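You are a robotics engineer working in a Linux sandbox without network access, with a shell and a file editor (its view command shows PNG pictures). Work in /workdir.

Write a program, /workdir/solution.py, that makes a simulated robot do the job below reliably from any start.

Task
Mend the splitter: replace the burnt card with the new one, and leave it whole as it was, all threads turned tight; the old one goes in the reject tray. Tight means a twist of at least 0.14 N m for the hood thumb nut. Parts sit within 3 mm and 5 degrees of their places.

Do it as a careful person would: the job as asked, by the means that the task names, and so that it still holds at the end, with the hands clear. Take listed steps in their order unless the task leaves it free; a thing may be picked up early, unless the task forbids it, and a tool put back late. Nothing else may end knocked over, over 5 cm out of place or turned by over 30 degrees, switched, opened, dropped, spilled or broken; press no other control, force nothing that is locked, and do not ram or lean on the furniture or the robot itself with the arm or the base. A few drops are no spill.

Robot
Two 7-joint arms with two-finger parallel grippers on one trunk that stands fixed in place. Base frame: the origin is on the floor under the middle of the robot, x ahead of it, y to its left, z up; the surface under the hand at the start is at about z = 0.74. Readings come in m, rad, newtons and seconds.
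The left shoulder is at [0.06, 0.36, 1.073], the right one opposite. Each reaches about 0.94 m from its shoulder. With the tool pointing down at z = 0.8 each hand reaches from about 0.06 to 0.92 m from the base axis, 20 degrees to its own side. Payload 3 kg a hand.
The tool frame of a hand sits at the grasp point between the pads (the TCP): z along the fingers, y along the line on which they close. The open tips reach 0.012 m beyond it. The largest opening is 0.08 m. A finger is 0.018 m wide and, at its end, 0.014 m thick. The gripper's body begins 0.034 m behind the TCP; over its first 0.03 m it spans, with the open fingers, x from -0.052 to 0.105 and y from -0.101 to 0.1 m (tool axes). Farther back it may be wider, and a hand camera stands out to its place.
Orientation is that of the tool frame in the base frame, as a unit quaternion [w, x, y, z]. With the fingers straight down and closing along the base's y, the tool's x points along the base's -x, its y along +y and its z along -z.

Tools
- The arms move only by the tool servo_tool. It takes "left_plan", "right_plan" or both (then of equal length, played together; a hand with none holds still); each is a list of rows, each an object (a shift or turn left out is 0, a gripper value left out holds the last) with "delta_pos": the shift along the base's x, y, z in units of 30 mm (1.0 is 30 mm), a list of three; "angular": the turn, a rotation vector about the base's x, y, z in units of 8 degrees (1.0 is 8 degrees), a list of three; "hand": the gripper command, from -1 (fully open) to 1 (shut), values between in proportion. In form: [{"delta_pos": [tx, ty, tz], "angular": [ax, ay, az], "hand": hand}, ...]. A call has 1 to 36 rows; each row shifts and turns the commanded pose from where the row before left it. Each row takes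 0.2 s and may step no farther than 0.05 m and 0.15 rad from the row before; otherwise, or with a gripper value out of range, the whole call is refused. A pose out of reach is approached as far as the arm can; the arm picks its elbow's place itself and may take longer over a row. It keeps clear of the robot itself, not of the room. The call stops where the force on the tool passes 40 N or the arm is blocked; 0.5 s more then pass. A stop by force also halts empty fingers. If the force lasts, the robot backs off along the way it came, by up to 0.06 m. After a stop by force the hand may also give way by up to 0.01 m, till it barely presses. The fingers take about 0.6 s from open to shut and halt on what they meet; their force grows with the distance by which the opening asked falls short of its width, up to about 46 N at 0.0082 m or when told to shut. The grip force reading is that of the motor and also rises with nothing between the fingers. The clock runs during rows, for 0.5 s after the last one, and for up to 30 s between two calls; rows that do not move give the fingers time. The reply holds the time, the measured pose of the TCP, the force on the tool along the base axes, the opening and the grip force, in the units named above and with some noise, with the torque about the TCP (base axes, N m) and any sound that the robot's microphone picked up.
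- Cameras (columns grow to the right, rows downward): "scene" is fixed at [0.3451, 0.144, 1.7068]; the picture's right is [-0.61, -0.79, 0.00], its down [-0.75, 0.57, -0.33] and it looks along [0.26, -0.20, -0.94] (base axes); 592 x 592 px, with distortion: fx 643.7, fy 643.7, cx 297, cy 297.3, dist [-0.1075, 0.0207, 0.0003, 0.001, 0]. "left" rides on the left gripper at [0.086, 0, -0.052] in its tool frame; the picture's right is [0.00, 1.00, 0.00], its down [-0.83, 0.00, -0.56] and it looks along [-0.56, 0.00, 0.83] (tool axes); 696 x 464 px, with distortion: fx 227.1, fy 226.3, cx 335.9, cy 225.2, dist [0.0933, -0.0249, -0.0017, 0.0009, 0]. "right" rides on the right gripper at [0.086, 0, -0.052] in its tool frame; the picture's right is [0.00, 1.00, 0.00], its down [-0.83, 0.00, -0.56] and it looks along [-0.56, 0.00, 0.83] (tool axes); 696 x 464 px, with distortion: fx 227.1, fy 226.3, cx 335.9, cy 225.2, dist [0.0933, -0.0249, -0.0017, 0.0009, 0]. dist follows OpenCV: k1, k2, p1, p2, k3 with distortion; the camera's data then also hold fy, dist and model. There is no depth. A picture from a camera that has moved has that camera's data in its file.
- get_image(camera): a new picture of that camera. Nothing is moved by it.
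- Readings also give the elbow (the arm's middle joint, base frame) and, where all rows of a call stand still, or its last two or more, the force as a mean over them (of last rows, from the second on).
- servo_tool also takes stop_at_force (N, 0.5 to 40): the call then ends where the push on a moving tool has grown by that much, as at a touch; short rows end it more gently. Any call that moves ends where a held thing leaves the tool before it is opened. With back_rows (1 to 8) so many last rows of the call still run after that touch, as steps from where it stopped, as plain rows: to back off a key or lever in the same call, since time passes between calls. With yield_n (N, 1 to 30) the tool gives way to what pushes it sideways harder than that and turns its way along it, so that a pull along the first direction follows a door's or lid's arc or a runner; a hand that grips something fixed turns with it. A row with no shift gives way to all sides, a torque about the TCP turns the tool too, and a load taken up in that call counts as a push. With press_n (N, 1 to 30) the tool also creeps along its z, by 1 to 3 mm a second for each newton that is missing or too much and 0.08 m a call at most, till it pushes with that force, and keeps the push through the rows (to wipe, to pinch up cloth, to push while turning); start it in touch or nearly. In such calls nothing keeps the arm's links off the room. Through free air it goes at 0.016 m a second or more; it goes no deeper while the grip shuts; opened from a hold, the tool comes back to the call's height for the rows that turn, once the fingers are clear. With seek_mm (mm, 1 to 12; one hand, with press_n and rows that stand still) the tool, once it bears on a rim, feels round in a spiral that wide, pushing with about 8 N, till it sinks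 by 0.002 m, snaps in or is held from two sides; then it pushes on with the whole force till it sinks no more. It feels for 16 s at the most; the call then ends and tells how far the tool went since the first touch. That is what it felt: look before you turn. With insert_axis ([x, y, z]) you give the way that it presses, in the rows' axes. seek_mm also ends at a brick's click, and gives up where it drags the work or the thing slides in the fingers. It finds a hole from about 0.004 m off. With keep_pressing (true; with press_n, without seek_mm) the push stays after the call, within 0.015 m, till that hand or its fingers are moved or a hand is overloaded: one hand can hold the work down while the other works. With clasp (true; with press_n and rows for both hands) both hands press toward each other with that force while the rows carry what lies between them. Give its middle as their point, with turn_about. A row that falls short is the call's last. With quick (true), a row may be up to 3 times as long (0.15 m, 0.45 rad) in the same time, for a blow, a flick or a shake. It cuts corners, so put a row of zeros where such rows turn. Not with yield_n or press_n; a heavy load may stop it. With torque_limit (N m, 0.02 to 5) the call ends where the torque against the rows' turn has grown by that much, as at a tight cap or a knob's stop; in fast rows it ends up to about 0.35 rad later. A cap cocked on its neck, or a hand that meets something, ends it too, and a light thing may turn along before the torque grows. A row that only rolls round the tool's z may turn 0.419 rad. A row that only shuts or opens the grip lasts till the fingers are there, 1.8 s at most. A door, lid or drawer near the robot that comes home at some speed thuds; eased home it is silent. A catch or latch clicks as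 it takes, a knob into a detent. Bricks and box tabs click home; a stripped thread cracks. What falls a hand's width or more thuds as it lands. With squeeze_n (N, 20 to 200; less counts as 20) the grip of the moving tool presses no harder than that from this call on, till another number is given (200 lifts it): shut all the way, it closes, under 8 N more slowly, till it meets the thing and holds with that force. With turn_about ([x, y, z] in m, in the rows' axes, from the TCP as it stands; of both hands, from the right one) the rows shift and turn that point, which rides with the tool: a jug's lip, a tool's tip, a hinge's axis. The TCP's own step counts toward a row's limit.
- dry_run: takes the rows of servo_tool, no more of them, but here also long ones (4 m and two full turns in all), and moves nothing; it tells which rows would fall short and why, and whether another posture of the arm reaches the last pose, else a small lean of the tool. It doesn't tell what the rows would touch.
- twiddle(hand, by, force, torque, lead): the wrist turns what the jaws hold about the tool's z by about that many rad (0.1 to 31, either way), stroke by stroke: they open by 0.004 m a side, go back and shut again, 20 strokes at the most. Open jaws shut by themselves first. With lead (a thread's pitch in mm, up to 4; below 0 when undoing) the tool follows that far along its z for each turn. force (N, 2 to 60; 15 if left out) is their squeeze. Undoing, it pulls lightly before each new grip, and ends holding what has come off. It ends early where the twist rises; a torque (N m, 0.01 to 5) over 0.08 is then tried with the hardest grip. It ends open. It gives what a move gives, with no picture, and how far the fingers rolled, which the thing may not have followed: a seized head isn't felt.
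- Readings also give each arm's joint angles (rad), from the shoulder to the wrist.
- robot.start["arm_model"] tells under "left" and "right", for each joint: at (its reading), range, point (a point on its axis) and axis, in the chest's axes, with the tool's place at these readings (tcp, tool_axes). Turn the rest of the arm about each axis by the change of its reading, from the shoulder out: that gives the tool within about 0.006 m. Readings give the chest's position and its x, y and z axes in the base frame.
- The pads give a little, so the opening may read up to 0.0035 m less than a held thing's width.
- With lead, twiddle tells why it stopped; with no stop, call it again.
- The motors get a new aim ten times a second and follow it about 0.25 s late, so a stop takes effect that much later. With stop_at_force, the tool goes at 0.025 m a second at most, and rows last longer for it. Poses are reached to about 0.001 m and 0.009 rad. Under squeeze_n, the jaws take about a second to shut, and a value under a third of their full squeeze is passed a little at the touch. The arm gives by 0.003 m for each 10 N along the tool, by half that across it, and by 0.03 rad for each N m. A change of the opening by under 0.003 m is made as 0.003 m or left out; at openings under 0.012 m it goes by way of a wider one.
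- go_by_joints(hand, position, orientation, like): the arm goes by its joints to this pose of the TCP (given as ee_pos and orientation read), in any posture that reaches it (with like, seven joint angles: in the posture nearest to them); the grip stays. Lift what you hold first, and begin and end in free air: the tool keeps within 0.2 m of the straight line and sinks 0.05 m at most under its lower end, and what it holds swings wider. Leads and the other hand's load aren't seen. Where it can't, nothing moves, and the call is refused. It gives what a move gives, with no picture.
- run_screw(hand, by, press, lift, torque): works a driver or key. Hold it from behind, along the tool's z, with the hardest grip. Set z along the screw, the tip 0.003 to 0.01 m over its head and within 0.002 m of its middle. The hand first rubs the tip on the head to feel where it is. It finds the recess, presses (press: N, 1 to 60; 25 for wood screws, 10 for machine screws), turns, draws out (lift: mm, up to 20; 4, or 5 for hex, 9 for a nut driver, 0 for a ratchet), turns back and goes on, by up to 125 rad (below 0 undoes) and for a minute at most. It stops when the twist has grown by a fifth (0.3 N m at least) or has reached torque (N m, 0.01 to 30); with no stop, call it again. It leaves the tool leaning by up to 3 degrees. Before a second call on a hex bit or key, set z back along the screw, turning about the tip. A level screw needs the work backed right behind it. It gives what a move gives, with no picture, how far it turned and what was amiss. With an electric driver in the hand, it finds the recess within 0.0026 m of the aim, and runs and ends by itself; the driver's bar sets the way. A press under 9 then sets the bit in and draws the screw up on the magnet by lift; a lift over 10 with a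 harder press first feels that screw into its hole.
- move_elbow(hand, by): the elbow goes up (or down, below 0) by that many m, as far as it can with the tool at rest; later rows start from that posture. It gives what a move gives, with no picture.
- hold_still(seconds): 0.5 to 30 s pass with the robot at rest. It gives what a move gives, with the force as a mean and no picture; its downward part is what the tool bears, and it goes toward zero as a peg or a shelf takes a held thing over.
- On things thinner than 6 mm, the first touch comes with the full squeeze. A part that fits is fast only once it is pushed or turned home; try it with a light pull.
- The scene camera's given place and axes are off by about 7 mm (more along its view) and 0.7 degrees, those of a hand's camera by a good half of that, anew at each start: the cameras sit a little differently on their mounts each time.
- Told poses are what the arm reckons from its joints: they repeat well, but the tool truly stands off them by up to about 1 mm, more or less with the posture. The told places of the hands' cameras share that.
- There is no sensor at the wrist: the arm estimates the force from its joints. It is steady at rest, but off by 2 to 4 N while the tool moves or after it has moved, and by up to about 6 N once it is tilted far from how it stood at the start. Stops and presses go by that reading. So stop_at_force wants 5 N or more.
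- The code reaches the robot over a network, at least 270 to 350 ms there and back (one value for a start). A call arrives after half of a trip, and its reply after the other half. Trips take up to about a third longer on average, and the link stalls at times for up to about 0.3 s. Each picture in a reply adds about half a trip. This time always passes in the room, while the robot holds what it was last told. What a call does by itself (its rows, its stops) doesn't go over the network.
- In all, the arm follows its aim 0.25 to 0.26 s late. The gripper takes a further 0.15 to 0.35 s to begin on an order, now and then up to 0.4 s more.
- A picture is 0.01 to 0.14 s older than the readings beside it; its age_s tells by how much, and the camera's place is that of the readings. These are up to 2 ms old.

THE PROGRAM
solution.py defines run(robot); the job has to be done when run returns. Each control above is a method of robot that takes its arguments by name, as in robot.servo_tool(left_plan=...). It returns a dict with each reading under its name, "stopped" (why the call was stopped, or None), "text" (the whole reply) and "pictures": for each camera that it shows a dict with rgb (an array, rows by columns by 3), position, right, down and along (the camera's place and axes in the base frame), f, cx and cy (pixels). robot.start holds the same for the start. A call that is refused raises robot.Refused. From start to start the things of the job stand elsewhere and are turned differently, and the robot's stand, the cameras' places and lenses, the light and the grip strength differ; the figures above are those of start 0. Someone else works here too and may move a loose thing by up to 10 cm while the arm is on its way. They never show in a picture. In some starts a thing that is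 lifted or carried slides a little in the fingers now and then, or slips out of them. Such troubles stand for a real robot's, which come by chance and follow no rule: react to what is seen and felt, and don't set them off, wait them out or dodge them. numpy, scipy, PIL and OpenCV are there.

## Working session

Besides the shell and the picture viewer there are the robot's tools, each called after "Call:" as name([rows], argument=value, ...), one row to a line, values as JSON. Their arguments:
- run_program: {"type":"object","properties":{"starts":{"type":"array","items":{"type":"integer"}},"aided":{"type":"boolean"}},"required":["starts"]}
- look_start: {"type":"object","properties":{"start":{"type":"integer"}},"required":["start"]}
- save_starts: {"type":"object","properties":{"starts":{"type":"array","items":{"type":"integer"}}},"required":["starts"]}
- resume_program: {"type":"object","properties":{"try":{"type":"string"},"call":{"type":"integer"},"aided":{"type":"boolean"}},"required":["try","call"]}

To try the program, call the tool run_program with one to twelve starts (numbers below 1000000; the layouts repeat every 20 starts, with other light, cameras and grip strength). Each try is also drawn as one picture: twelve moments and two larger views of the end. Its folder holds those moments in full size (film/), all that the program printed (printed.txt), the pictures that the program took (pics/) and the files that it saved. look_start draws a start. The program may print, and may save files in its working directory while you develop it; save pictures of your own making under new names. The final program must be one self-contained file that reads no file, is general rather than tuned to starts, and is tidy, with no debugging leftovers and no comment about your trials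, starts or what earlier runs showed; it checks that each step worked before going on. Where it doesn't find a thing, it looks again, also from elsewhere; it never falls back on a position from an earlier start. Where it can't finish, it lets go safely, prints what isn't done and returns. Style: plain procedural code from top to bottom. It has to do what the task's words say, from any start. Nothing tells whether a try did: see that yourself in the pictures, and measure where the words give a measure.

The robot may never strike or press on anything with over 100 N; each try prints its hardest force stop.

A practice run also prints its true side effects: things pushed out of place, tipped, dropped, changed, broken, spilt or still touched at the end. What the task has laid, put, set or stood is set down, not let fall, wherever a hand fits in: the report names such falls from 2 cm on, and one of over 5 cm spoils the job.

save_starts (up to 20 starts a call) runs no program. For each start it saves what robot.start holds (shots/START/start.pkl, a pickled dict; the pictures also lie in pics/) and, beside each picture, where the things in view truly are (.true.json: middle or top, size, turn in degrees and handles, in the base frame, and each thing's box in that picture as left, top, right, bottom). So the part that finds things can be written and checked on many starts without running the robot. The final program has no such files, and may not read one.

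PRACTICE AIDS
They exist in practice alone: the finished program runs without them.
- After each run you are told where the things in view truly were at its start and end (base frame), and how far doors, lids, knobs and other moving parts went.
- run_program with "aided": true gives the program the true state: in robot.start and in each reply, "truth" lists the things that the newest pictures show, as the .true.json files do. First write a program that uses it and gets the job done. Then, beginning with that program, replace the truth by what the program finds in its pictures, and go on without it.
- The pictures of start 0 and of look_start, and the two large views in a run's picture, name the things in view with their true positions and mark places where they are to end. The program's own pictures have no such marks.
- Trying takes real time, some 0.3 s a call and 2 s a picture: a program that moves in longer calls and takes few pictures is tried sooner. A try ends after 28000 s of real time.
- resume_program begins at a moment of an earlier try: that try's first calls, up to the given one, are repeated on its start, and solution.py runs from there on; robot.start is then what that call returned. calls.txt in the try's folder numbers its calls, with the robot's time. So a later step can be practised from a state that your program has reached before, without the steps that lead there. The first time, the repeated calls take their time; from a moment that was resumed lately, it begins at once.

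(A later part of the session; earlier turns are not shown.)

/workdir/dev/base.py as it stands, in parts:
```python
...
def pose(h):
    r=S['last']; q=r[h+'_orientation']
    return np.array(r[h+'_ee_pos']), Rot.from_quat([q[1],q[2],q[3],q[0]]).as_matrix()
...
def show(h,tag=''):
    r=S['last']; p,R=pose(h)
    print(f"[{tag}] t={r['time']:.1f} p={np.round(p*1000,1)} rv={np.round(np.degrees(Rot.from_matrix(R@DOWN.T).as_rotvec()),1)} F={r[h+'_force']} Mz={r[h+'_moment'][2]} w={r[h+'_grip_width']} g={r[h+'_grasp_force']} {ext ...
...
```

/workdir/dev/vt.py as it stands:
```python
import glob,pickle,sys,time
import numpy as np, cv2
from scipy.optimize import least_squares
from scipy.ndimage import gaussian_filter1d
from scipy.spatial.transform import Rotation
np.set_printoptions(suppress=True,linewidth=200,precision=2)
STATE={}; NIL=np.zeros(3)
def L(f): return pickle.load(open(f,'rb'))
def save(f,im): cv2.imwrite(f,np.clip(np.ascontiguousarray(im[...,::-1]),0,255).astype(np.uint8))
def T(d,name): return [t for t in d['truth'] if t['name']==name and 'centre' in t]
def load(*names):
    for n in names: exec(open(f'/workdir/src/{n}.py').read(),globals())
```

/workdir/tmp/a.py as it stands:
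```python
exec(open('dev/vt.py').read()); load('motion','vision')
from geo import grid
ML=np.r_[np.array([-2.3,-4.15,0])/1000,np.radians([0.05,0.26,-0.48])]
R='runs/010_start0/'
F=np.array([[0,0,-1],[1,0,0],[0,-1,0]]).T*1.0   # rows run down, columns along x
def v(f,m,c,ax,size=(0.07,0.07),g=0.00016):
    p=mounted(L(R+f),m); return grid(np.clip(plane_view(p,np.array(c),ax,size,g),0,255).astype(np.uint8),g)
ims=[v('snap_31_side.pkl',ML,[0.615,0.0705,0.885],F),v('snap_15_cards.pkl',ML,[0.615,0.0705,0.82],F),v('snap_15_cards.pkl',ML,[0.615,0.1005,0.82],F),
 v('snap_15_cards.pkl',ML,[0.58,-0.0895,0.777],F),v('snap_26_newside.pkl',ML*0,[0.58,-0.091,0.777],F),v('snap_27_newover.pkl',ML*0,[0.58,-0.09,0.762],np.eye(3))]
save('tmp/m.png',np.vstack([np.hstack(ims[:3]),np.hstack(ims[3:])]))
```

View /workdir/tmp/m.png

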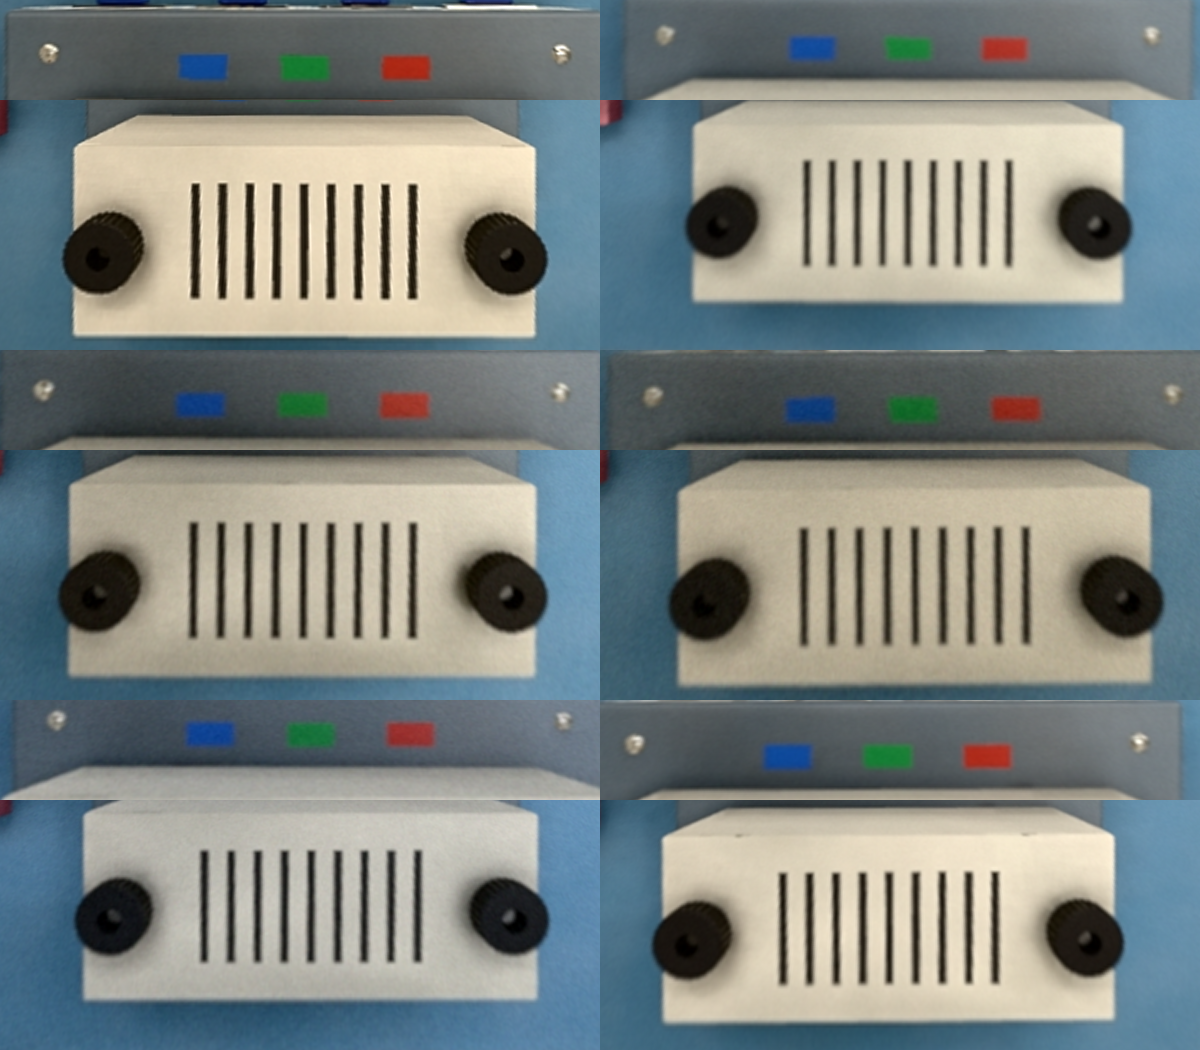

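View /workdir/tmp/m2.png

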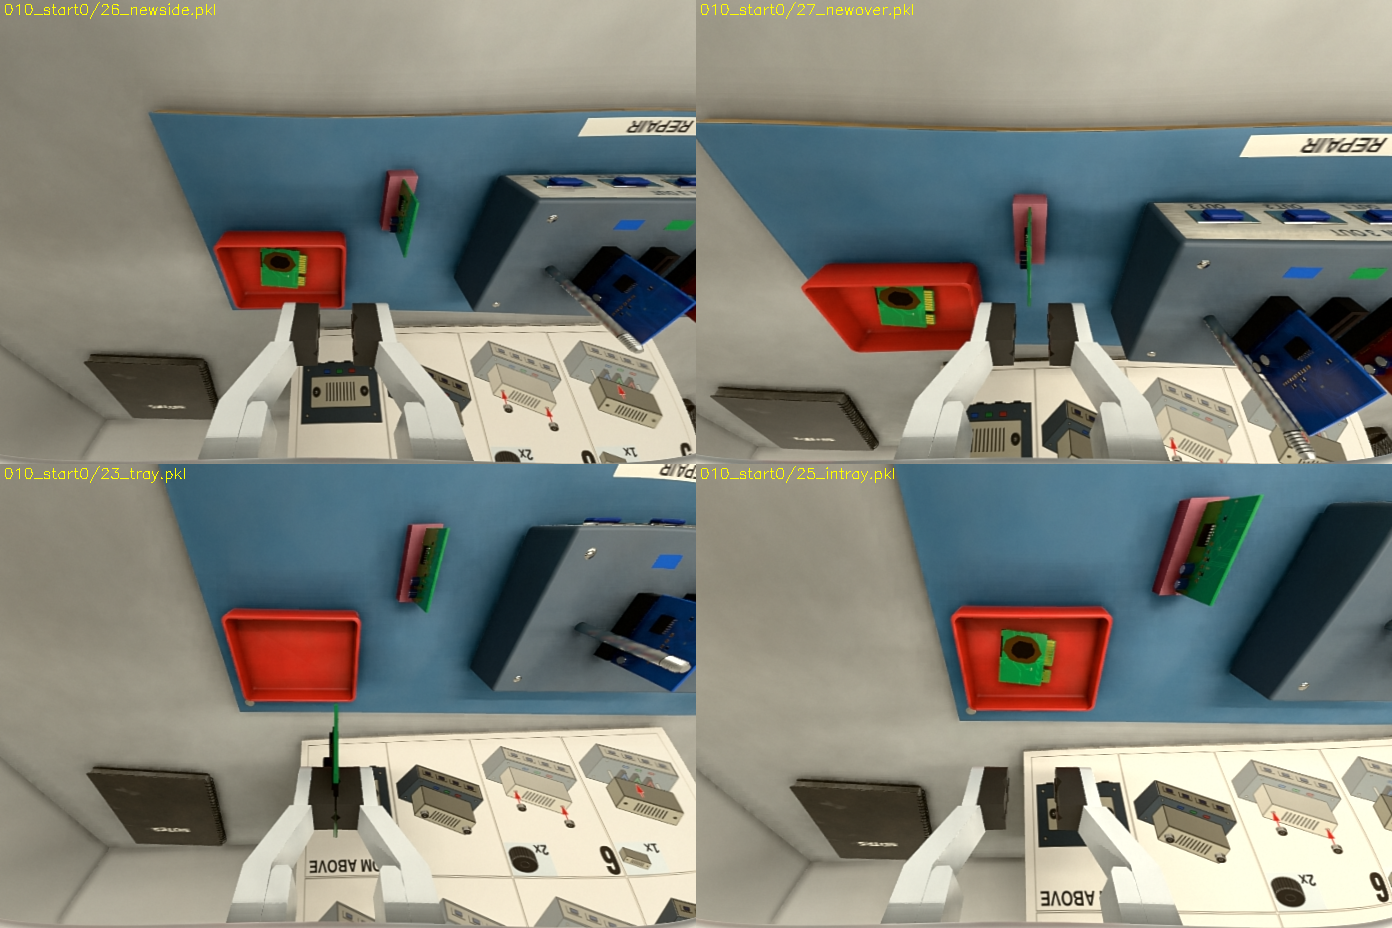

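```bash
cd /workdir; sed -i 's/^from geo import grid/sys.path.insert(0,"dev"); from geo import grid/' tmp/a.py; python tmp/a.py
```

```text
(no output)
```

View /workdir/tmp/m.png

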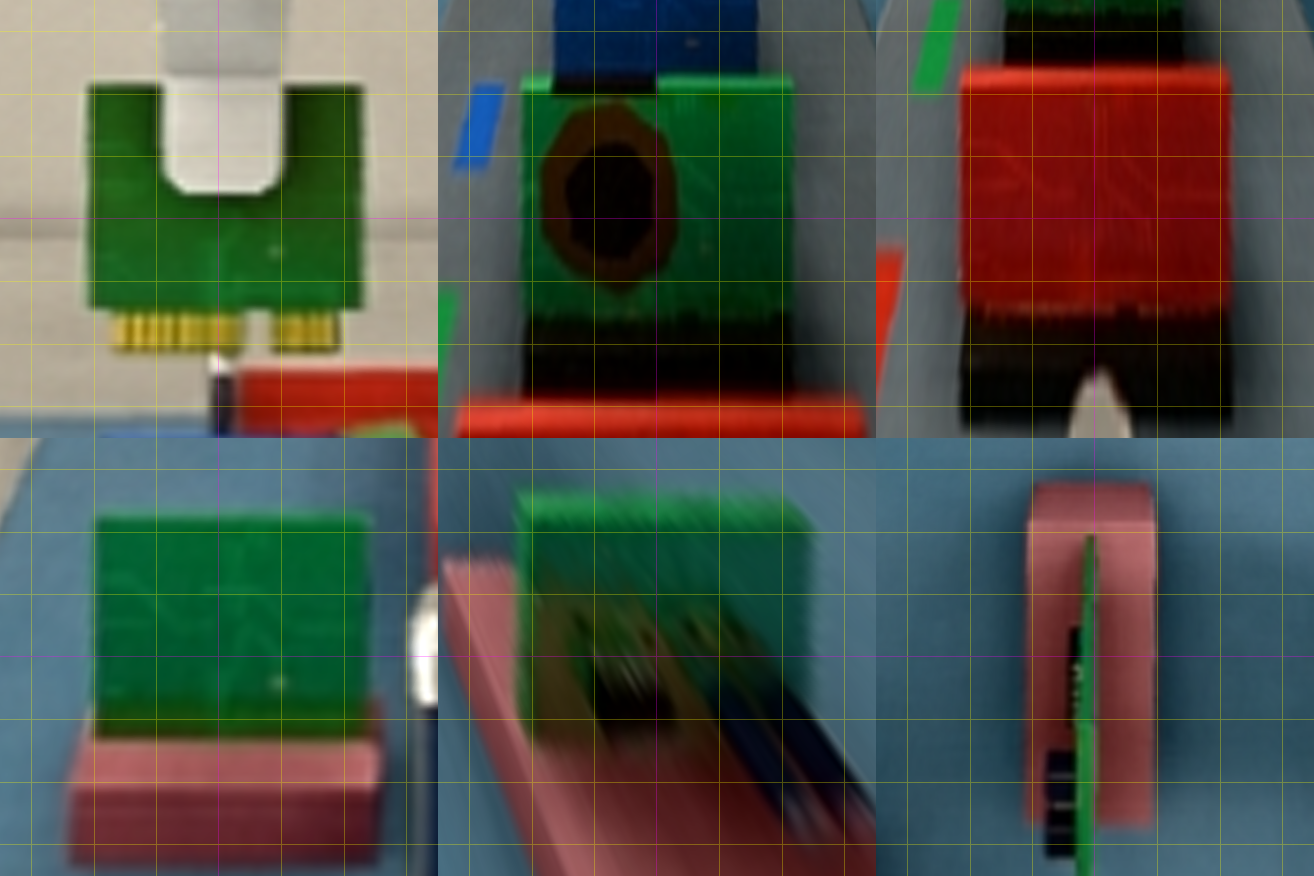

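```bash
cd /workdir; cat > src/head.py <<'E'
"""Mend the splitter: open it, swap the burnt card for the new one, close it and tighten the nuts.

The left hand works the nuts and the hood, the right hand the cards. A pose is a pair (position, axes) in the
base frame. The chassis frame has its origin in the middle of the chassis top, y along the row of studs and
the colour marks on its -x side.
"""
import cv2
import numpy as np
from scipy.ndimage import gaussian_filter1d
from scipy.optimize import least_squares
from scipy.spatial.transform import Rotation

# Sizes of the parts in m; heights count from the chassis top.
TABLE, BOARD, HOOD_TOP, STUD_TOP, CARD_TOP = -0.055, -0.044, 0.052, 0.058, 0.045
TABLE_Z = 0.74
STUD_Y, MARK_X = 0.056, -0.038
NUT_RADIUS, NUT_HEIGHT = 0.01, 0.011
SPARE_TOP = BOARD + 0.048
SLOTS = {"red": 0.03, "green": 0.0, "blue": -0.03}

# How things are gripped and carried.
TIPS = 0.012                # the fingertips beyond the TCP
NUT_GRIP = 0.0135           # the TCP over the foot of a nut
HOOD_GRIP = 0.016           # the TCP under the top of the hood
CARD_GRIP = 0.002           # the TCP under the top edge of a card
CARRY = 0.112               # the TCP over the chassis top at which any held part clears the studs
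STROKE = 4.1                # the roll of one stroke on a nut, in rad

# Weights on red, green and blue that bring out a kind of surface.
DARK = (-1 / 3, -1 / 3, -1 / 3)
TINTS = {"red": (1, -0.5, -0.5), "green": (-0.5, 1, -0.5), "blue": (-0.5, -0.5, 1)}

NIL = np.zeros(3)
UP = np.array([0.0, 0.0, 1.0])
STATE = {}


class Stuck(Exception):
    """A step cannot be finished."""


E
cat > src/motion.py <<'E'
# ---------------------------------------------------------------- poses and readings

def turn(x=0.0, y=0.0, z=0.0):
    return Rotation.from_rotvec([x, y, z]).as_matrix()


def down(yaw, pitch=0.0, tilt=0.0):
    """Tool axes with the fingers down, turned by yaw, pitched about the closing line and tilted across it."""
    return turn(z=yaw) @ turn(tilt, pitch) @ np.diag([-1.0, 1.0, -1.0])


def wrap(angle, period=2 * np.pi):
    return (angle + period / 2) % period - period / 2


def yaw_of(axes):
    return np.arctan2(-axes[0, 1], axes[1, 1])


def at(pose, x=0.0, y=0.0, z=0.0):
    return pose[0] + pose[1] @ [x, y, z]


def within(pose, point):
    return pose[1].T @ (point - pose[0])


def tcp(hand):
    w, x, y, z = STATE["reading"][hand + "_orientation"]
    return np.array(STATE["reading"][hand + "_ee_pos"]), Rotation.from_quat([x, y, z, w]).as_matrix()


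def width(hand):
    return STATE["reading"][hand + "_grip_width"]


def load(hand):
    """The upward force on the tool."""
    return STATE["reading"][hand + "_force"][2]


def heard(sound):
    return any(line.startswith("heard") and sound in line for line in STATE["reading"]["text"].splitlines())


def wrist(hand):
    """How far the wrist is turned from the middle of its range, anticlockwise from above."""
    angle = STATE["reading"][hand + "_joint angles"][6] - np.mean(STATE["model"][hand]["range"][6])
    return angle if hand == "left" else -angle


# ---------------------------------------------------------------- moving

def play(hand, steps, opening=None, **options):
    """Run (shift, turn) steps and keep track of the commanded pose. True if all of them were made."""
    rows = [{"delta_pos": (way / 0.03).tolist(), "angular": (swing / np.radians(8)).tolist()} for way, swing in steps]
    if opening is not None:
        rows[0]["hand"] = float(np.clip(1 - opening / 0.04, -1, 1))
    reading = STATE["reading"] = STATE["robot"].servo_tool(**{hand + "_plan": rows}, **options)
    position, axes = STATE["aim"][hand]
    way = np.sum([way for way, _ in steps], axis=0)
    if reading["stopped"] and "stop_at_force" in options and "row's line" in reading["stopped"] and way.any():
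        STATE["aim"][hand] = position + way * (way @ (tcp(hand)[0] - position)) / (way @ way), axes
        return False
    if reading["stopped"] or "out of reach" in reading["text"]:
        STATE["aim"][hand] = tcp(hand)
        return False
    for _, swing in steps:
        axes = turn(*swing) @ axes
    STATE["aim"][hand] = position + way, axes
    return True


def grip(hand, opening, squeeze=200):
    play(hand, [(NIL, NIL)], opening, squeeze_n=squeeze)


def roll(hand, angle, step=0.41, **options):
    """Roll the hand about its own axis, anticlockwise from above."""
    count = int(np.ceil(abs(angle) / step))
    return count == 0 or play(hand, [(NIL, -STATE["aim"][hand][1][:, 2] * angle / count)] * count, **options)


def move(hand, position, axes=None, opening=None, step=0.04, **options):
    """Go in a straight line, turning the way round that the wrist allows. True if the hand got there."""
    start, start_axes = STATE["aim"][hand]
    way, change = position - start, np.eye(3) if axes is None else axes @ start_axes.T
    quaternion = Rotation.from_matrix(change).as_quat()
    twist = wrap(2 * np.arctan2(quaternion[2], quaternion[3]))
    if abs(twist) > 0.2:
        twist = wrap(twist + wrist(hand)) - wrist(hand)
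    swing = Rotation.from_matrix(change @ turn(z=-twist)).as_rotvec()
    count = int(max(1, np.ceil(np.linalg.norm(way) / step), np.ceil((abs(twist) + np.linalg.norm(swing)) / 0.14)))
    turns = [turn(*swing * i / count) @ turn(z=twist * i / count) for i in range(count + 1)]
    steps = [(way / count, Rotation.from_matrix(b @ a.T).as_rotvec()) for a, b in zip(turns, turns[1:])]
    return all(play(hand, steps[i:i + 36], opening, **options) for i in range(0, count, 36))


def rise(hand, height, **options):
    return move(hand, STATE["aim"][hand][0] + UP * height, **options)


def trim(hand):
    """While the hand hangs free, draw the record of its commanded pose toward where it is measured."""
    (position, axes), (now, now_axes) = STATE["aim"][hand], tcp(hand)
    swing = Rotation.from_matrix(now_axes @ axes.T).as_rotvec()
    STATE["aim"][hand] = position + 0.6 * (now - position) * [1, 1, 0.5], turn(*0.6 * swing) @ axes


def travel(hand, position, axes, opening=None, height=CARRY):
    """Go up, across and down to a pose, at least at that height over the chassis top. True if the hand got there."""
    start = STATE["aim"][hand][0]
    level = max(start[2], position[2], STATE["chassis"][0][2] + height)
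    if level > start[2] + 0.003:
        rise(hand, level - start[2], step=0.025)
    across = move(hand, np.append(position[:2], level), axes, opening)
    return across and (level < position[2] + 0.001 or move(hand, position, axes, step=0.025))


def lower(hand, position, axes, stages=(0.016, 0.008)):
    """Come down on a pose in stages that take out the aiming error. False if something is in the way."""
    for height in stages:
        if STATE["aim"][hand][0][2] > position[2] + height + 0.002:
            if not move(hand, position + UP * height, axes, step=0.005, stop_at_force=12):
                return False
            trim(hand)
    return move(hand, position, axes, step=0.004, stop_at_force=12)


def touch(hand, depth, newtons=6):
    """Go down by at most the depth until a second push confirms a touch. True if it did."""
    floor, last = tcp(hand)[0][2] - depth, np.inf
    while tcp(hand)[0][2] > floor + 0.001:
        if rise(hand, min(floor - STATE["aim"][hand][0][2], -0.003), step=0.002, stop_at_force=newtons):
            return False
        if last - tcp(hand)[0][2] < 0.001:
            return True
        last = tcp(hand)[0][2]
    return False


def held_fast(hand):
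    """Pull lightly: True if what the hand holds does not come along."""
    start = tcp(hand)[0][2]
    for _ in range(3):
        before = tcp(hand)[0][2]
        rise(hand, 0.005, step=0.0025, stop_at_force=6)
        if tcp(hand)[0][2] - start > 0.003:
            return False
        if tcp(hand)[0][2] - before < 0.001:
            break
    return True


def withdraw(hand):
    """Go back to where the hand is out of the other one's way."""
    shoulder = np.array(STATE["model"][hand]["point"][0]) + STATE["reading"]["chest position"]
    rest = shoulder + [0.36, 0.04 * np.sign(shoulder[1]), 0]
    travel(hand, np.append(rest[:2], TABLE_Z + 0.32), down(0), 0.08)


E
python - <<'E'
import pickle
s=pickle.load(open('/workdir/shots/0/start.pkl','rb')); print([k for k in s])
for i in range(0,20,3):
    s=pickle.load(open(f'/workdir/shots/{i}/start.pkl','rb')); print(s['left_ee_pos'],s['right_ee_pos'],s['left_orientation'],s.get('chest position'))
E
cut -c1-100 runs/014_start0/calls.txt | tail -2
```

```text
['stopped', 'text', 'time', 'left_ee_pos', 'left_orientation', 'left_force', 'left_moment', 'left_grip_width', 'left_grasp_force', 'left_joint angles', 'left_elbow', 'right_ee_pos', 'right_orientation', 'right_force', 'right_moment', 'right_grip_width', 'right_grasp_force', 'right_joint angles', 'right_elbow', 'chest position', 'chest axes', 'pictures', 'arm_model']
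[0.5827, 0.2985, 1.0931] [0.4726, -0.2337, 1.1036] [0.0, 0.0, 1.0, 0.0] [0.0002, -0.0, 1.073]
[0.4826, 0.3025, 1.0797] [0.4926, -0.1949, 1.1181] [0.001, -0.001, 1.0, 0.0] [-0.0001, 0.0, 1.0729]
[0.5235, 0.2352, 1.0691] [0.5271, -0.1957, 1.058] [0.001, 0.001, 1.0, 0.0] [0.0001, -0.0, 1.073]
[0.5546, 0.2418, 1.0754] [0.6058, -0.1399, 1.1083] [0.0, 0.0, 1.0, 0.0] [0.0001, 0.0002, 1.0732]
[0.5451, 0.3034, 1.0497] [0.4982, -0.2437, 1.0378] [0.0, -0.001, 1.0, 0.0] [-0.0, 0.0001, 1.073]
[0.4943, 0.3089, 1.0344] [0.6433, -0.1725, 1.0772] [0.0, 0.0, 1.0, 0.0] [0.0001, -0.0001, 1.0731]
[0.5655, 0.2773, 1.0952] [0.5453, -0.171, 1.0939] [0.0, 0.0, 1.0, 0.0] [0.0002, 0.0001, 1.0729]
302 681.0 s twiddle
303 681.4 s get_image
```

```bash
cd /workdir; python - <<'E'
s=open('src/motion.py').read()
s=s.replace('''    shoulder = np.array(STATE["model"][hand]["point"][0]) + STATE["reading"]["chest position"]
    rest = shoulder + [0.36, 0.04 * np.sign(shoulder[1]), 0]
    travel(hand, np.append(rest[:2], TABLE_Z + 0.32), down(0), 0.08)
''','''    travel(hand, SHOULDERS[hand] + [0.36, 0, 0], down(0), 0.08)
''').replace('STATE["chassis"][0][2] + height','STATE["level"] + height')
open('src/motion.py','w').write(s)
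s=open('src/head.py').read()
s=s.replace('''TABLE_Z = 0.74
''','').replace('''# Sizes of the parts''','''SHOULDERS = {"left": np.array([0.06, 0.36, 1.073]), "right": np.array([0.06, -0.36, 1.073])}
TABLE_Z = 0.74

# Sizes of the parts''')
open('src/head.py','w').write(s)
E
cat > src/vision.py <<'E'
# ---------------------------------------------------------------- pictures

def mounted(picture, error):
    """The picture with its camera moved by the error of the mount (shift and turn, in camera axes)."""
    axes = np.array([picture["right"], picture["down"], picture["along"]], float).T
    return dict(picture, eye=picture["position"] + axes @ error[:3], axes=axes @ turn(*error[3:6]))


def look(hand):
    play(hand, [(NIL, NIL)] * 2)
    picture = mounted(STATE["robot"].get_image(camera=hand)["pictures"][hand], STATE["mount"][hand])
    return dict(picture, rgb=picture["rgb"].astype(np.float32))


def project(picture, points):
    local = (points - picture["eye"]) @ picture["axes"]
    depth = np.maximum(local[..., 2], 1e-4)
    x, y = local[..., 0] / depth, local[..., 1] / depth
    k1, k2, p1, p2, k3 = picture["dist"]
    r2 = np.minimum(x * x + y * y, 3.5)
    gain = 1 + r2 * (k1 + r2 * (k2 + r2 * k3))
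    return np.stack([picture["f"] * (x * gain + 2 * p1 * x * y + p2 * (r2 + 2 * x * x)) + picture["cx"],
                     picture["fy"] * (y * gain + p1 * (r2 + 2 * y * y) + 2 * p2 * x * y) + picture["cy"]], -1)


def sample(picture, pixels):
    pixels = np.clip(pixels, -10, 2000).astype(np.float32)
    return cv2.remap(picture["rgb"], pixels[..., 0], pixels[..., 1], cv2.INTER_CUBIC, borderValue=(128, 128, 128))


def grid(size, grain):
    """The x of the rows and the y of the columns of a plane view."""
    x, y = [(np.arange(n) - (n - 1) / 2) * grain for n in np.round(np.asarray(size) / grain).astype(int)]
    return x[:, None], y[None, :]


def plane_view(picture, pose, size, grain):
    """What the picture shows on the x-y plane of a frame."""
    x, y = grid(size, grain)
    return sample(picture, project(picture, pose[0] + x[..., None] * pose[1][:, 0] + y[..., None] * pose[1][:, 1]))


def purity(colours, colour):
    return colours @ TINTS[colour] / (colours.sum(-1) + 20)


def search(picture, pattern, pose, radius, yaws=(0.0,), count=1, grain=0.001):
    """The best matches of a flat pattern in the plane of a pose, as (score, pose).

    A pattern is its size, the tints to compare and its patches (x, y, size x, size y, colour) on a grey
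    ground; a patch without size y is a disc.
    """
    size, tints, patches = pattern
    x, y = grid(size, grain)
    template = np.full((x.size, y.size, 3), 128.0)
    for at_x, at_y, size_x, size_y, colour in patches:
        dx, dy = np.abs(x - at_x), np.abs(y - at_y)
        depth = np.minimum(size_x / 2 - dx, size_y / 2 - dy) if size_y else size_x / 2 - np.hypot(dx, dy)
        template += np.clip(depth / grain + 0.5, 0, 1)[..., None] * (np.array(colour) - template)
    template = (template @ np.transpose(tints)).astype(np.float32)
    matches = []
    for yaw in yaws:
        axes = pose[1] @ turn(z=yaw)
        view = plane_view(picture, (pose[0], axes), np.array(size) + 2 * radius, grain) @ np.transpose(tints)
        # Added grain keeps faint shading from scoring like a real contrast.
        view += np.random.default_rng(0).normal(0, 6, view.shape)
        scores = cv2.matchTemplate(view.astype(np.float32), template, cv2.TM_CCOEFF_NORMED)
        for _ in range(count):
            row, column = np.unravel_index(scores.argmax(), scores.shape)
            offset = (np.array([row, column]) - (np.array(scores.shape) - 1) / 2) * grain
            matches.append((float(scores[row, column]), (at((pose[0], axes), *offset), axes)))
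            cv2.circle(scores, (int(column), int(row)), int(0.012 / grain), -1, -1)
    best = []
    for score, match in sorted(matches, key=lambda match: -match[0]):
        if len(best) < count and all(np.linalg.norm(match[0] - other[0]) > 0.01 for _, other in best):
            best.append((score, match))
    return best


def box_outline(x, y, size_x, size_y, tint, pitch=0.002):
    """Rows of (point, tangent, tint) anticlockwise round a rectangle inside which the tint is stronger."""
    corners = np.array([[1, 1, 0], [-1, 1, 0], [-1, -1, 0], [1, -1, 0]]) * [size_x / 2, size_y / 2, 0] + [x, y, 0]
    rows = []
    for a, b in zip(corners, np.roll(corners, -1, 0)):
        length = np.linalg.norm(b - a)
        count = int(np.clip(length / pitch, 2, 16))
        rows += [[*(a + (b - a) * (i + 1) / (count + 1)), *((b - a) / length), *tint] for i in range(count)]
    return np.array(rows)


def find_edges(picture, outline, pose, reach):
    """Look across an outline for its edges: the model points, pixels and normals of those that show."""
    points = pose[0] + outline[:, :3] @ pose[1].T
    pixels = project(picture, points)
    tangent = project(picture, points + 1e-4 * outline[:, 3:6] @ pose[1].T) - pixels
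    normal = np.stack([tangent[:, 1], -tangent[:, 0]], 1) / (np.linalg.norm(tangent, axis=1)[:, None] + 1e-12)
    offsets = np.arange(-reach - 1, reach + 1.01, 0.25)
    colours = sample(picture, pixels[:, None] + normal[:, None] * offsets[:, None])
    slope = 4 * gaussian_filter1d(np.einsum("ijk,ik->ij", colours, outline[:, 6:]), 2, order=1, mode="nearest")
    near = (slope * (1 - 0.3 * (offsets / reach) ** 2))[:, 4:-4].argmax(1)[:, None] + np.arange(9)
    crest = np.take_along_axis(slope, near, 1)
    weight = np.maximum(crest - 0.5 * crest[:, 4:5], 1e-9)
    found = (weight * offsets[near]).sum(1) / weight.sum(1)
    shows = (crest[:, 4] > 5) & np.all((pixels > 4) & (pixels < np.array(picture["rgb"].shape[1::-1]) - 5), 1)
    return outline[shows, :3], (pixels + normal * found[:, None])[shows], normal[shows]


def misfit(picture, edges, pose):
    points, pixels, normal = edges
    return np.sum((project(picture, pose[0] + points @ pose[1].T) - pixels) * normal, 1)


def fit_outline(picture, outline, guess, slack, reaches=(3, 2, 1.5)):
    """Fit a pose to the edges of an outline; it may leave the guess by about the slack (shift and turn).

    Gives the share of the outline that was found, the pose and the edges. A seventh unknown takes up how
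    blur makes all edges look wider or narrower.
    """
    slack = np.append(np.maximum(slack, 1e-7), 0.25)
    scaled = np.zeros(7)

    def pose_at(scaled):
        return at(guess, *scaled[:3] * slack[:3]), guess[1] @ turn(*scaled[3:6] * slack[3:6])

    def offsets(scaled):
        return misfit(picture, edges, pose_at(scaled)) + scaled[6] * slack[6]

    def errors(scaled):
        return np.append(np.arcsinh(2 * np.tanh(offsets(scaled) / (0.8 * reach)) * 1.5), scaled)

    for reach in reaches:
        rows = outline(within(pose_at(scaled), picture["eye"])) if callable(outline) else outline
        edges = find_edges(picture, rows, pose_at(scaled), reach)
        scaled = least_squares(errors, scaled, max_nfev=20).x
    close = np.abs(offsets(scaled)) < 0.7
    return close.sum() / len(rows), pose_at(scaled), tuple(part[close] for part in edges)


def best_fit(fits, least):
    """The (share, pose, edges) that explains the most of its outline, or None if that is too little."""
    best = max(fits, key=lambda fit: fit[0], default=None)
    return best if best is not None and best[0] >= least else None


# ---------------------------------------------------------------- recognising the parts

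PAINT = {"red": (170, 45, 35), "green": (25, 115, 50), "blue": (20, 70, 150)}
ANY_YAW = np.radians(np.arange(-180, 180, 4))
HALF_TURN = np.radians(np.arange(-88, 90, 4))
MARK_PATTERN = (0.016, 0.09), list(TINTS.values()), [(0, y, 0.007, 0.014, PAINT[c]) for c, y in SLOTS.items()]
MARKS = np.vstack([box_outline(MARK_X, y, 0.007, 0.014, TINTS[c]) for c, y in SLOTS.items()])
VENT_PATTERN = (0.05, 0.088), [DARK], [(0, 0.008 * i, 0.034, 0.0024, NIL) for i in range(-4, 5)]
VENTS = np.vstack([box_outline(0, 0.008 * i, 0.034, 0.0024, DARK, 0.004) for i in range(-4, 5)])
NUT_PATTERN = (0.034, 0.034), [DARK], [(0, 0, 0.022, None, NIL)]
TRAY_PATTERN = (0.136, 0.11), [TINTS["red"]], [(0, 0, 0.114, 0.089, PAINT["red"])]
# A card's frame: the origin in the middle of its top edge, z toward that edge, y out of its bare face.
FACE = np.array([[-1.0, 0, 0], [0, 0, 1], [0, 1, 0]])


def yaws_for(radius, wide):
    """Close to where a thing is expected, only its expected turn is tried."""
    return np.radians([-6, -3, 0, 3, 6]) if radius < 0.03 else wide


def nut_outline(eye):
    """The silhouette of a nut as seen from the eye, in the frame of its middle."""
    angles = np.linspace(0, 2 * np.pi, 48, endpoint=False)
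    out = np.stack([np.cos(angles), np.sin(angles), 0 * angles], 1)
    points = out * NUT_RADIUS + np.where(out @ eye > NUT_RADIUS, -0.5, 0.5)[:, None] * NUT_HEIGHT * UP
    return np.hstack([points, np.cross(UP, out), np.tile(DARK, (len(out), 1))])


def card_outline(colour):
    """The body of a card, seen from above and from the side of its bare face."""
    rows = box_outline(0, -0.018, 0.044, 0.036, TINTS[colour])
    rows[:, 2] = np.where(rows[:, 1] > -1e-4, -0.0008, 0.0008)
    return np.hstack([rows[:, :3] @ FACE, rows[:, 3:6] @ FACE, rows[:, 6:]])


def find_chassis(picture, pose, radius):
    matches = search(picture, MARK_PATTERN, (at(pose, MARK_X), pose[1]), radius, yaws_for(radius, ANY_YAW), 2)
    fit = best_fit([fit_outline(picture, MARKS, (at(match, -MARK_X), match[1]), [0.002, 0.002, 0, 0, 0, 0.04])
                    for score, match in matches if score > 0.5], 0.6)
    return fit and fit[1]


def fit_hood(picture, pose, radius, heights=(0.0,), tilt=0.03):
    """The hood's top by its vents; each match is also tried one vent further, as they look alike."""
    score, match = max((search(picture, VENT_PATTERN, (at(pose, z=height), pose[1]), radius,
                               yaws_for(radius, HALF_TURN))[0] for height in heights), key=lambda found: found[0])
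    return best_fit([fit_outline(picture, VENTS, (at(match, y=0.008 * i), match[1]), [0.004] * 3 + [tilt, tilt, 0.04])
                     for i in (0, -1, 1) if score > 0.4], 0.75)


def find_hood(picture, pose, radius):
    fit = fit_hood(picture, pose, radius, (-0.006, 0, 0.006))
    return fit and fit[1]


def find_nut(picture, pose, radius, others=()):
    """The nut nearest to the pose, at any of the heights at which one can lie, other than the known ones."""
    levels = STATE["level"] + np.array([BOARD, TABLE, 0, HOOD_TOP]) + NUT_HEIGHT / 2
    fits = [fit_outline(picture, nut_outline, match, [0.004, 0.004, 0.003, 0, 0, 0])
            for level in (levels if radius > 0.03 else [pose[0][2]])
            for score, match in search(picture, NUT_PATTERN, (np.append(pose[0][:2], level), np.eye(3)), radius, count=4)
            if score > 0.6]
    nuts = [nut for share, nut, _ in fits
            if share > 0.7 and all(np.linalg.norm((nut[0] - other)[:2]) > 0.014 for other in others)]
    return min(nuts, key=lambda nut: np.linalg.norm(nut[0] - pose[0]), default=None)


def find_tray(picture, pose, radius):
    score, match = search(picture, TRAY_PATTERN, pose, max(radius, 0.04), HALF_TURN[::2], grain=0.002)[0]
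    return (match[0], pose[1]) if score > 0.65 else None


def find_spare(picture, pose, radius, colour):
    """The card that stands in its holder, from the side of its bare face."""
    pattern = (0.06, 0.05), [TINTS[colour]], [(0, 0, 0.044, 0.014, PAINT[colour])]
    matches = search(picture, pattern, (at(pose, z=-0.018), pose[1]), radius, count=3)
    fit = best_fit([fit_outline(picture, card_outline(colour), (at(match, dx, dy, 0.018), match[1]),
                                [0.004, 0.004, 0.0003, 0, 0, 0.03], (4, 2, 1.5))
                    for score, match in matches if score > 0.35 and np.linalg.norm(match[0] - STATE["chassis"][0]) > 0.1
                    for dx in (-0.004, 0, 0.004) for dy in (-0.003, 0.003)], 0.65)
    return fit and fit[1]


def fit_card(picture, colour, pose, radius):
    """A card that is free to shift and turn in its own plane."""
    pattern = (0.06, 0.05), [TINTS[colour]], [(0, 0, 0.044, 0.036, PAINT[colour])]
    match = search(picture, pattern, (at(pose, z=-0.018), pose[1] @ FACE), radius, np.radians([-16, -8, 0, 8, 16]))[0][1]
    return best_fit([fit_outline(picture, card_outline(colour), (at(match, y=0.018 + dz), match[1] @ FACE),
                                 [0.003, 0, 0.003, 0, 0.1, 0]) for dz in (0, 0.002)], 0.55)


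def scorched_share(picture, colour):
    """How much of the upper face of the card in this colour's slot has lost its colour."""
    chassis = STATE["chassis"]
    face = plane_view(picture, (at(chassis, 0, SLOTS[colour], CARD_TOP - 0.012), chassis[1] @ FACE), (0.038, 0.018), 0.001)
    strength = face @ TINTS[colour]
    return float(np.mean(strength < 0.4 * np.percentile(strength, 85))) if np.percentile(strength, 85) > 20 else np.nan


E
cat > tmp/a.py <<'E'
exec(open('dev/vt.py').read()); load('head','motion','vision')
ML=np.r_[np.array([-2.3,-4.15,0])/1000,np.radians([0.05,0.26,-0.48])]
R='runs/010_start0/'
I=np.eye(3)
STATE.update(level=0.795,chassis=(np.array([0.615,0.07,0.795]),I))
def P(f,m=None):
    d=L(glob.glob(R+f'snap_{f:02d}*')[0]); p=mounted(d,(ML if d['cam']=='left' else np.zeros(6)) if m is None else m); p['rgb']=p['rgb'].astype(np.float32); return p
def pr(tag,f):
    t=time.time(); x=f(); t=time.time()-t
    sh=''
    if x is not None and len(x)==3: sh=round(x[0],2); x=x[1]
    print(tag,None if x is None else (x[0]*1000,np.degrees(Rotation.from_matrix(x[1]).as_rotvec())),sh,f'{t:.2f}s')
C=STATE['chassis']
for f in (1,2,15,16,20,22,30,31,43,54): pr(f'chassis {f}',lambda:find_chassis(P(f),C,0.02))
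pr('chassis wide',lambda:find_chassis(P(16),(C[0]+[0.05,0.08,0],I),0.25))
for f in (1,11,39): pr(f'hood {f}',lambda:find_hood(P(f),(at(C,z=.052),I),0.02))
for f in (34,35): pr(f'hood {f}',lambda:find_hood(P(f),(np.array([0.6,0.28,0.803]),I),0.12))
for f in (12,13,14,36,37,38):
    p=P(f); pr(f'held hood {f}',lambda:fit_hood(p,(p['tool'][0]+UP*.012,I),0.015,(-0.008,-0.004,0))); print('      ',p['tool'][0]*1000)
for f in (40,41,47,48): pr(f'nut {f}',lambda:find_nut(P(f),(np.array([0.56,0.25,0.7565]),I),0.12))
pr('nut on',lambda:find_nut(P(54),(at(C,0,.056,.0575),I),0.02))
for f in (23,25,26,27,16): pr(f'tray {f}',lambda:find_tray(P(f),(np.array([0.62,-0.15,0.765]),I),0.12))
for f in (1,15,16,29): pr(f'spare {f}',lambda:find_spare(P(f),(np.array([0.6,-0.1,0.799]),I),0.12,'green'))
pr('held card',lambda:fit_card(P(31),'green',(np.array([0.615,0.07,0.907]),I),0.015))
pr('red card',lambda:fit_card(P(31),'red',(np.array([0.615,0.10,0.84]),I),0.008))
pr('red card',lambda:fit_card(P(15),'red',(np.array([0.615,0.10,0.84]),I),0.008))
print([scorched_share(P(15),c) for c in SLOTS])
E
python tmp/a.py
```

```text
chassis 1 (array([615.4 ,  69.31, 795.  ]), array([-0.  ,  0.  ,  0.29]))  0.06s
chassis 2 (array([615.04,  69.37, 795.  ]), array([0.  , 0.  , 0.47]))  0.06s
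chassis 15 (array([615.06,  68.99, 795.  ]), array([ 0.  , -0.  ,  0.01]))  0.09s
chassis 16 (array([615.1 ,  69.05, 795.  ]), array([-0.  ,  0.  , -0.83]))  0.05s
chassis 20 (array([616.11,  68.79, 795.  ]), array([-0.  ,  0.  , -0.74]))  0.05s
chassis 22 (array([615.71,  68.87, 795.  ]), array([-0.  ,  0.  , -0.48]))  0.04s
chassis 30 (array([615.62,  68.42, 795.  ]), array([-0.  ,  0.  , -0.95]))  0.03s
chassis 31 (array([616.39,  70.26, 795.  ]), array([ 0.  ,  0.  , -0.06]))  0.03s
chassis 43 (array([615.59,  69.58, 795.  ]), array([0.  , 0.  , 0.09]))  0.03s
chassis 54 (array([614.57,  69.02, 795.  ]), array([-0.,  0., -0.]))  0.03s
chassis wide (array([615.1 ,  69.05, 795.  ]), array([ 0.  ,  0.  , -0.83]))  8.02s
hood 1 (array([615.3 ,  69.32, 846.99]), array([0.19, 0.58, 0.42]))  0.07s
hood 11 (array([615.33,  69.25, 846.78]), array([-0.13, -0.01,  0.13]))  0.08s
hood 39 (array([615.77,  69.18, 846.82]), array([-0.15, -0.1 ,  0.15]))  0.19s
hood 34 (array([635.99, 309.53, 802.73]), array([ 0.04, -0.06,  0.14]))  1.72s
hood 35 (array([635.92, 309.25, 802.7 ]), array([-0.14, -0.17,  0.14]))  1.38s
held hood 12 (array([615.26,  69.22, 847.2 ]), array([-0.01, -0.07,  0.14])) 1.0 0.07s
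       [615.2  69.9 835.7]
held hood 13 (array([615.36,  69.04, 914.37]), array([ 0.03, -0.07,  0.16])) 1.0 0.07s
       [614.7  69.8 903.2]
held hood 14 (array([635.76, 309.14, 814.47]), array([ 0.03, -0.09,  0.15])) 1.0 0.08s
       [635.2 309.7 803.4]
held hood 36 (array([636.68, 309.37, 803.06]), array([ 0.04, -0.02,  0.18])) 1.0 0.07s
       [636.2 310.1 791.3]
held hood 37 (array([655.1 ,  68.87, 913.34]), array([0.04, 0.06, 0.19])) 1.0 0.07s
       [655.   69.7 901.5]
held hood 38 (array([615.68,  68.94, 861.38]), array([0.01, 0.03, 0.16])) 1.0 0.08s
       [615.2  69.9 850.2]
nut 40 (array([555.38, 237.18, 751.61]), array([-0., -0.,  0.]))  0.34s
nut 41 (array([555.62, 230.73, 749.84]), array([-0.,  0.,  0.]))  0.27s
nut 47 (array([555.4 , 305.26, 745.25]), array([-0.,  0.,  0.]))  0.21s
nut 48 (array([555.68, 298.55, 747.6 ]), array([ 0.,  0., -0.]))  0.23s
nut on (array([618.47, 128.53, 845.64]), array([-0.,  0., -0.]))  0.03s
tray 23 (array([ 656.72, -187.3 ,  765.  ]), array([0., 0., 0.]))  0.08s
tray 25 None  0.09s
tray 26 None  0.08s
tray 27 None  0.07s
tray 16 (array([ 657.03, -178.73,  765.  ]), array([0., 0., 0.]))  0.07s
spare 1 (array([581.59, -91.08, 798.88]), array([0.  , 0.  , 0.69]))  0.37s
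spare 15 None  0.21s
spare 16 (array([579.69, -92.63, 799.  ]), array([-0.  ,  0.  ,  0.61]))  0.34s
spare 29 (array([710.94, -90.95, 798.97]), array([ 0. , -0. ,  1.5]))  0.39s
held card (array([616.02,  70.  , 906.12]), array([-0.  , -0.07, -0.  ])) 0.88 0.05s
red card (array([616.37, 100.  , 839.78]), array([ 0.  ,  0.43, -0.  ])) 0.94 0.04s
red card (array([615.  , 100.  , 842.39]), array([ 0.  , -0.15, -0.  ])) 0.86 0.05s
[0.0, 0.489766081871345, 0.0]
```

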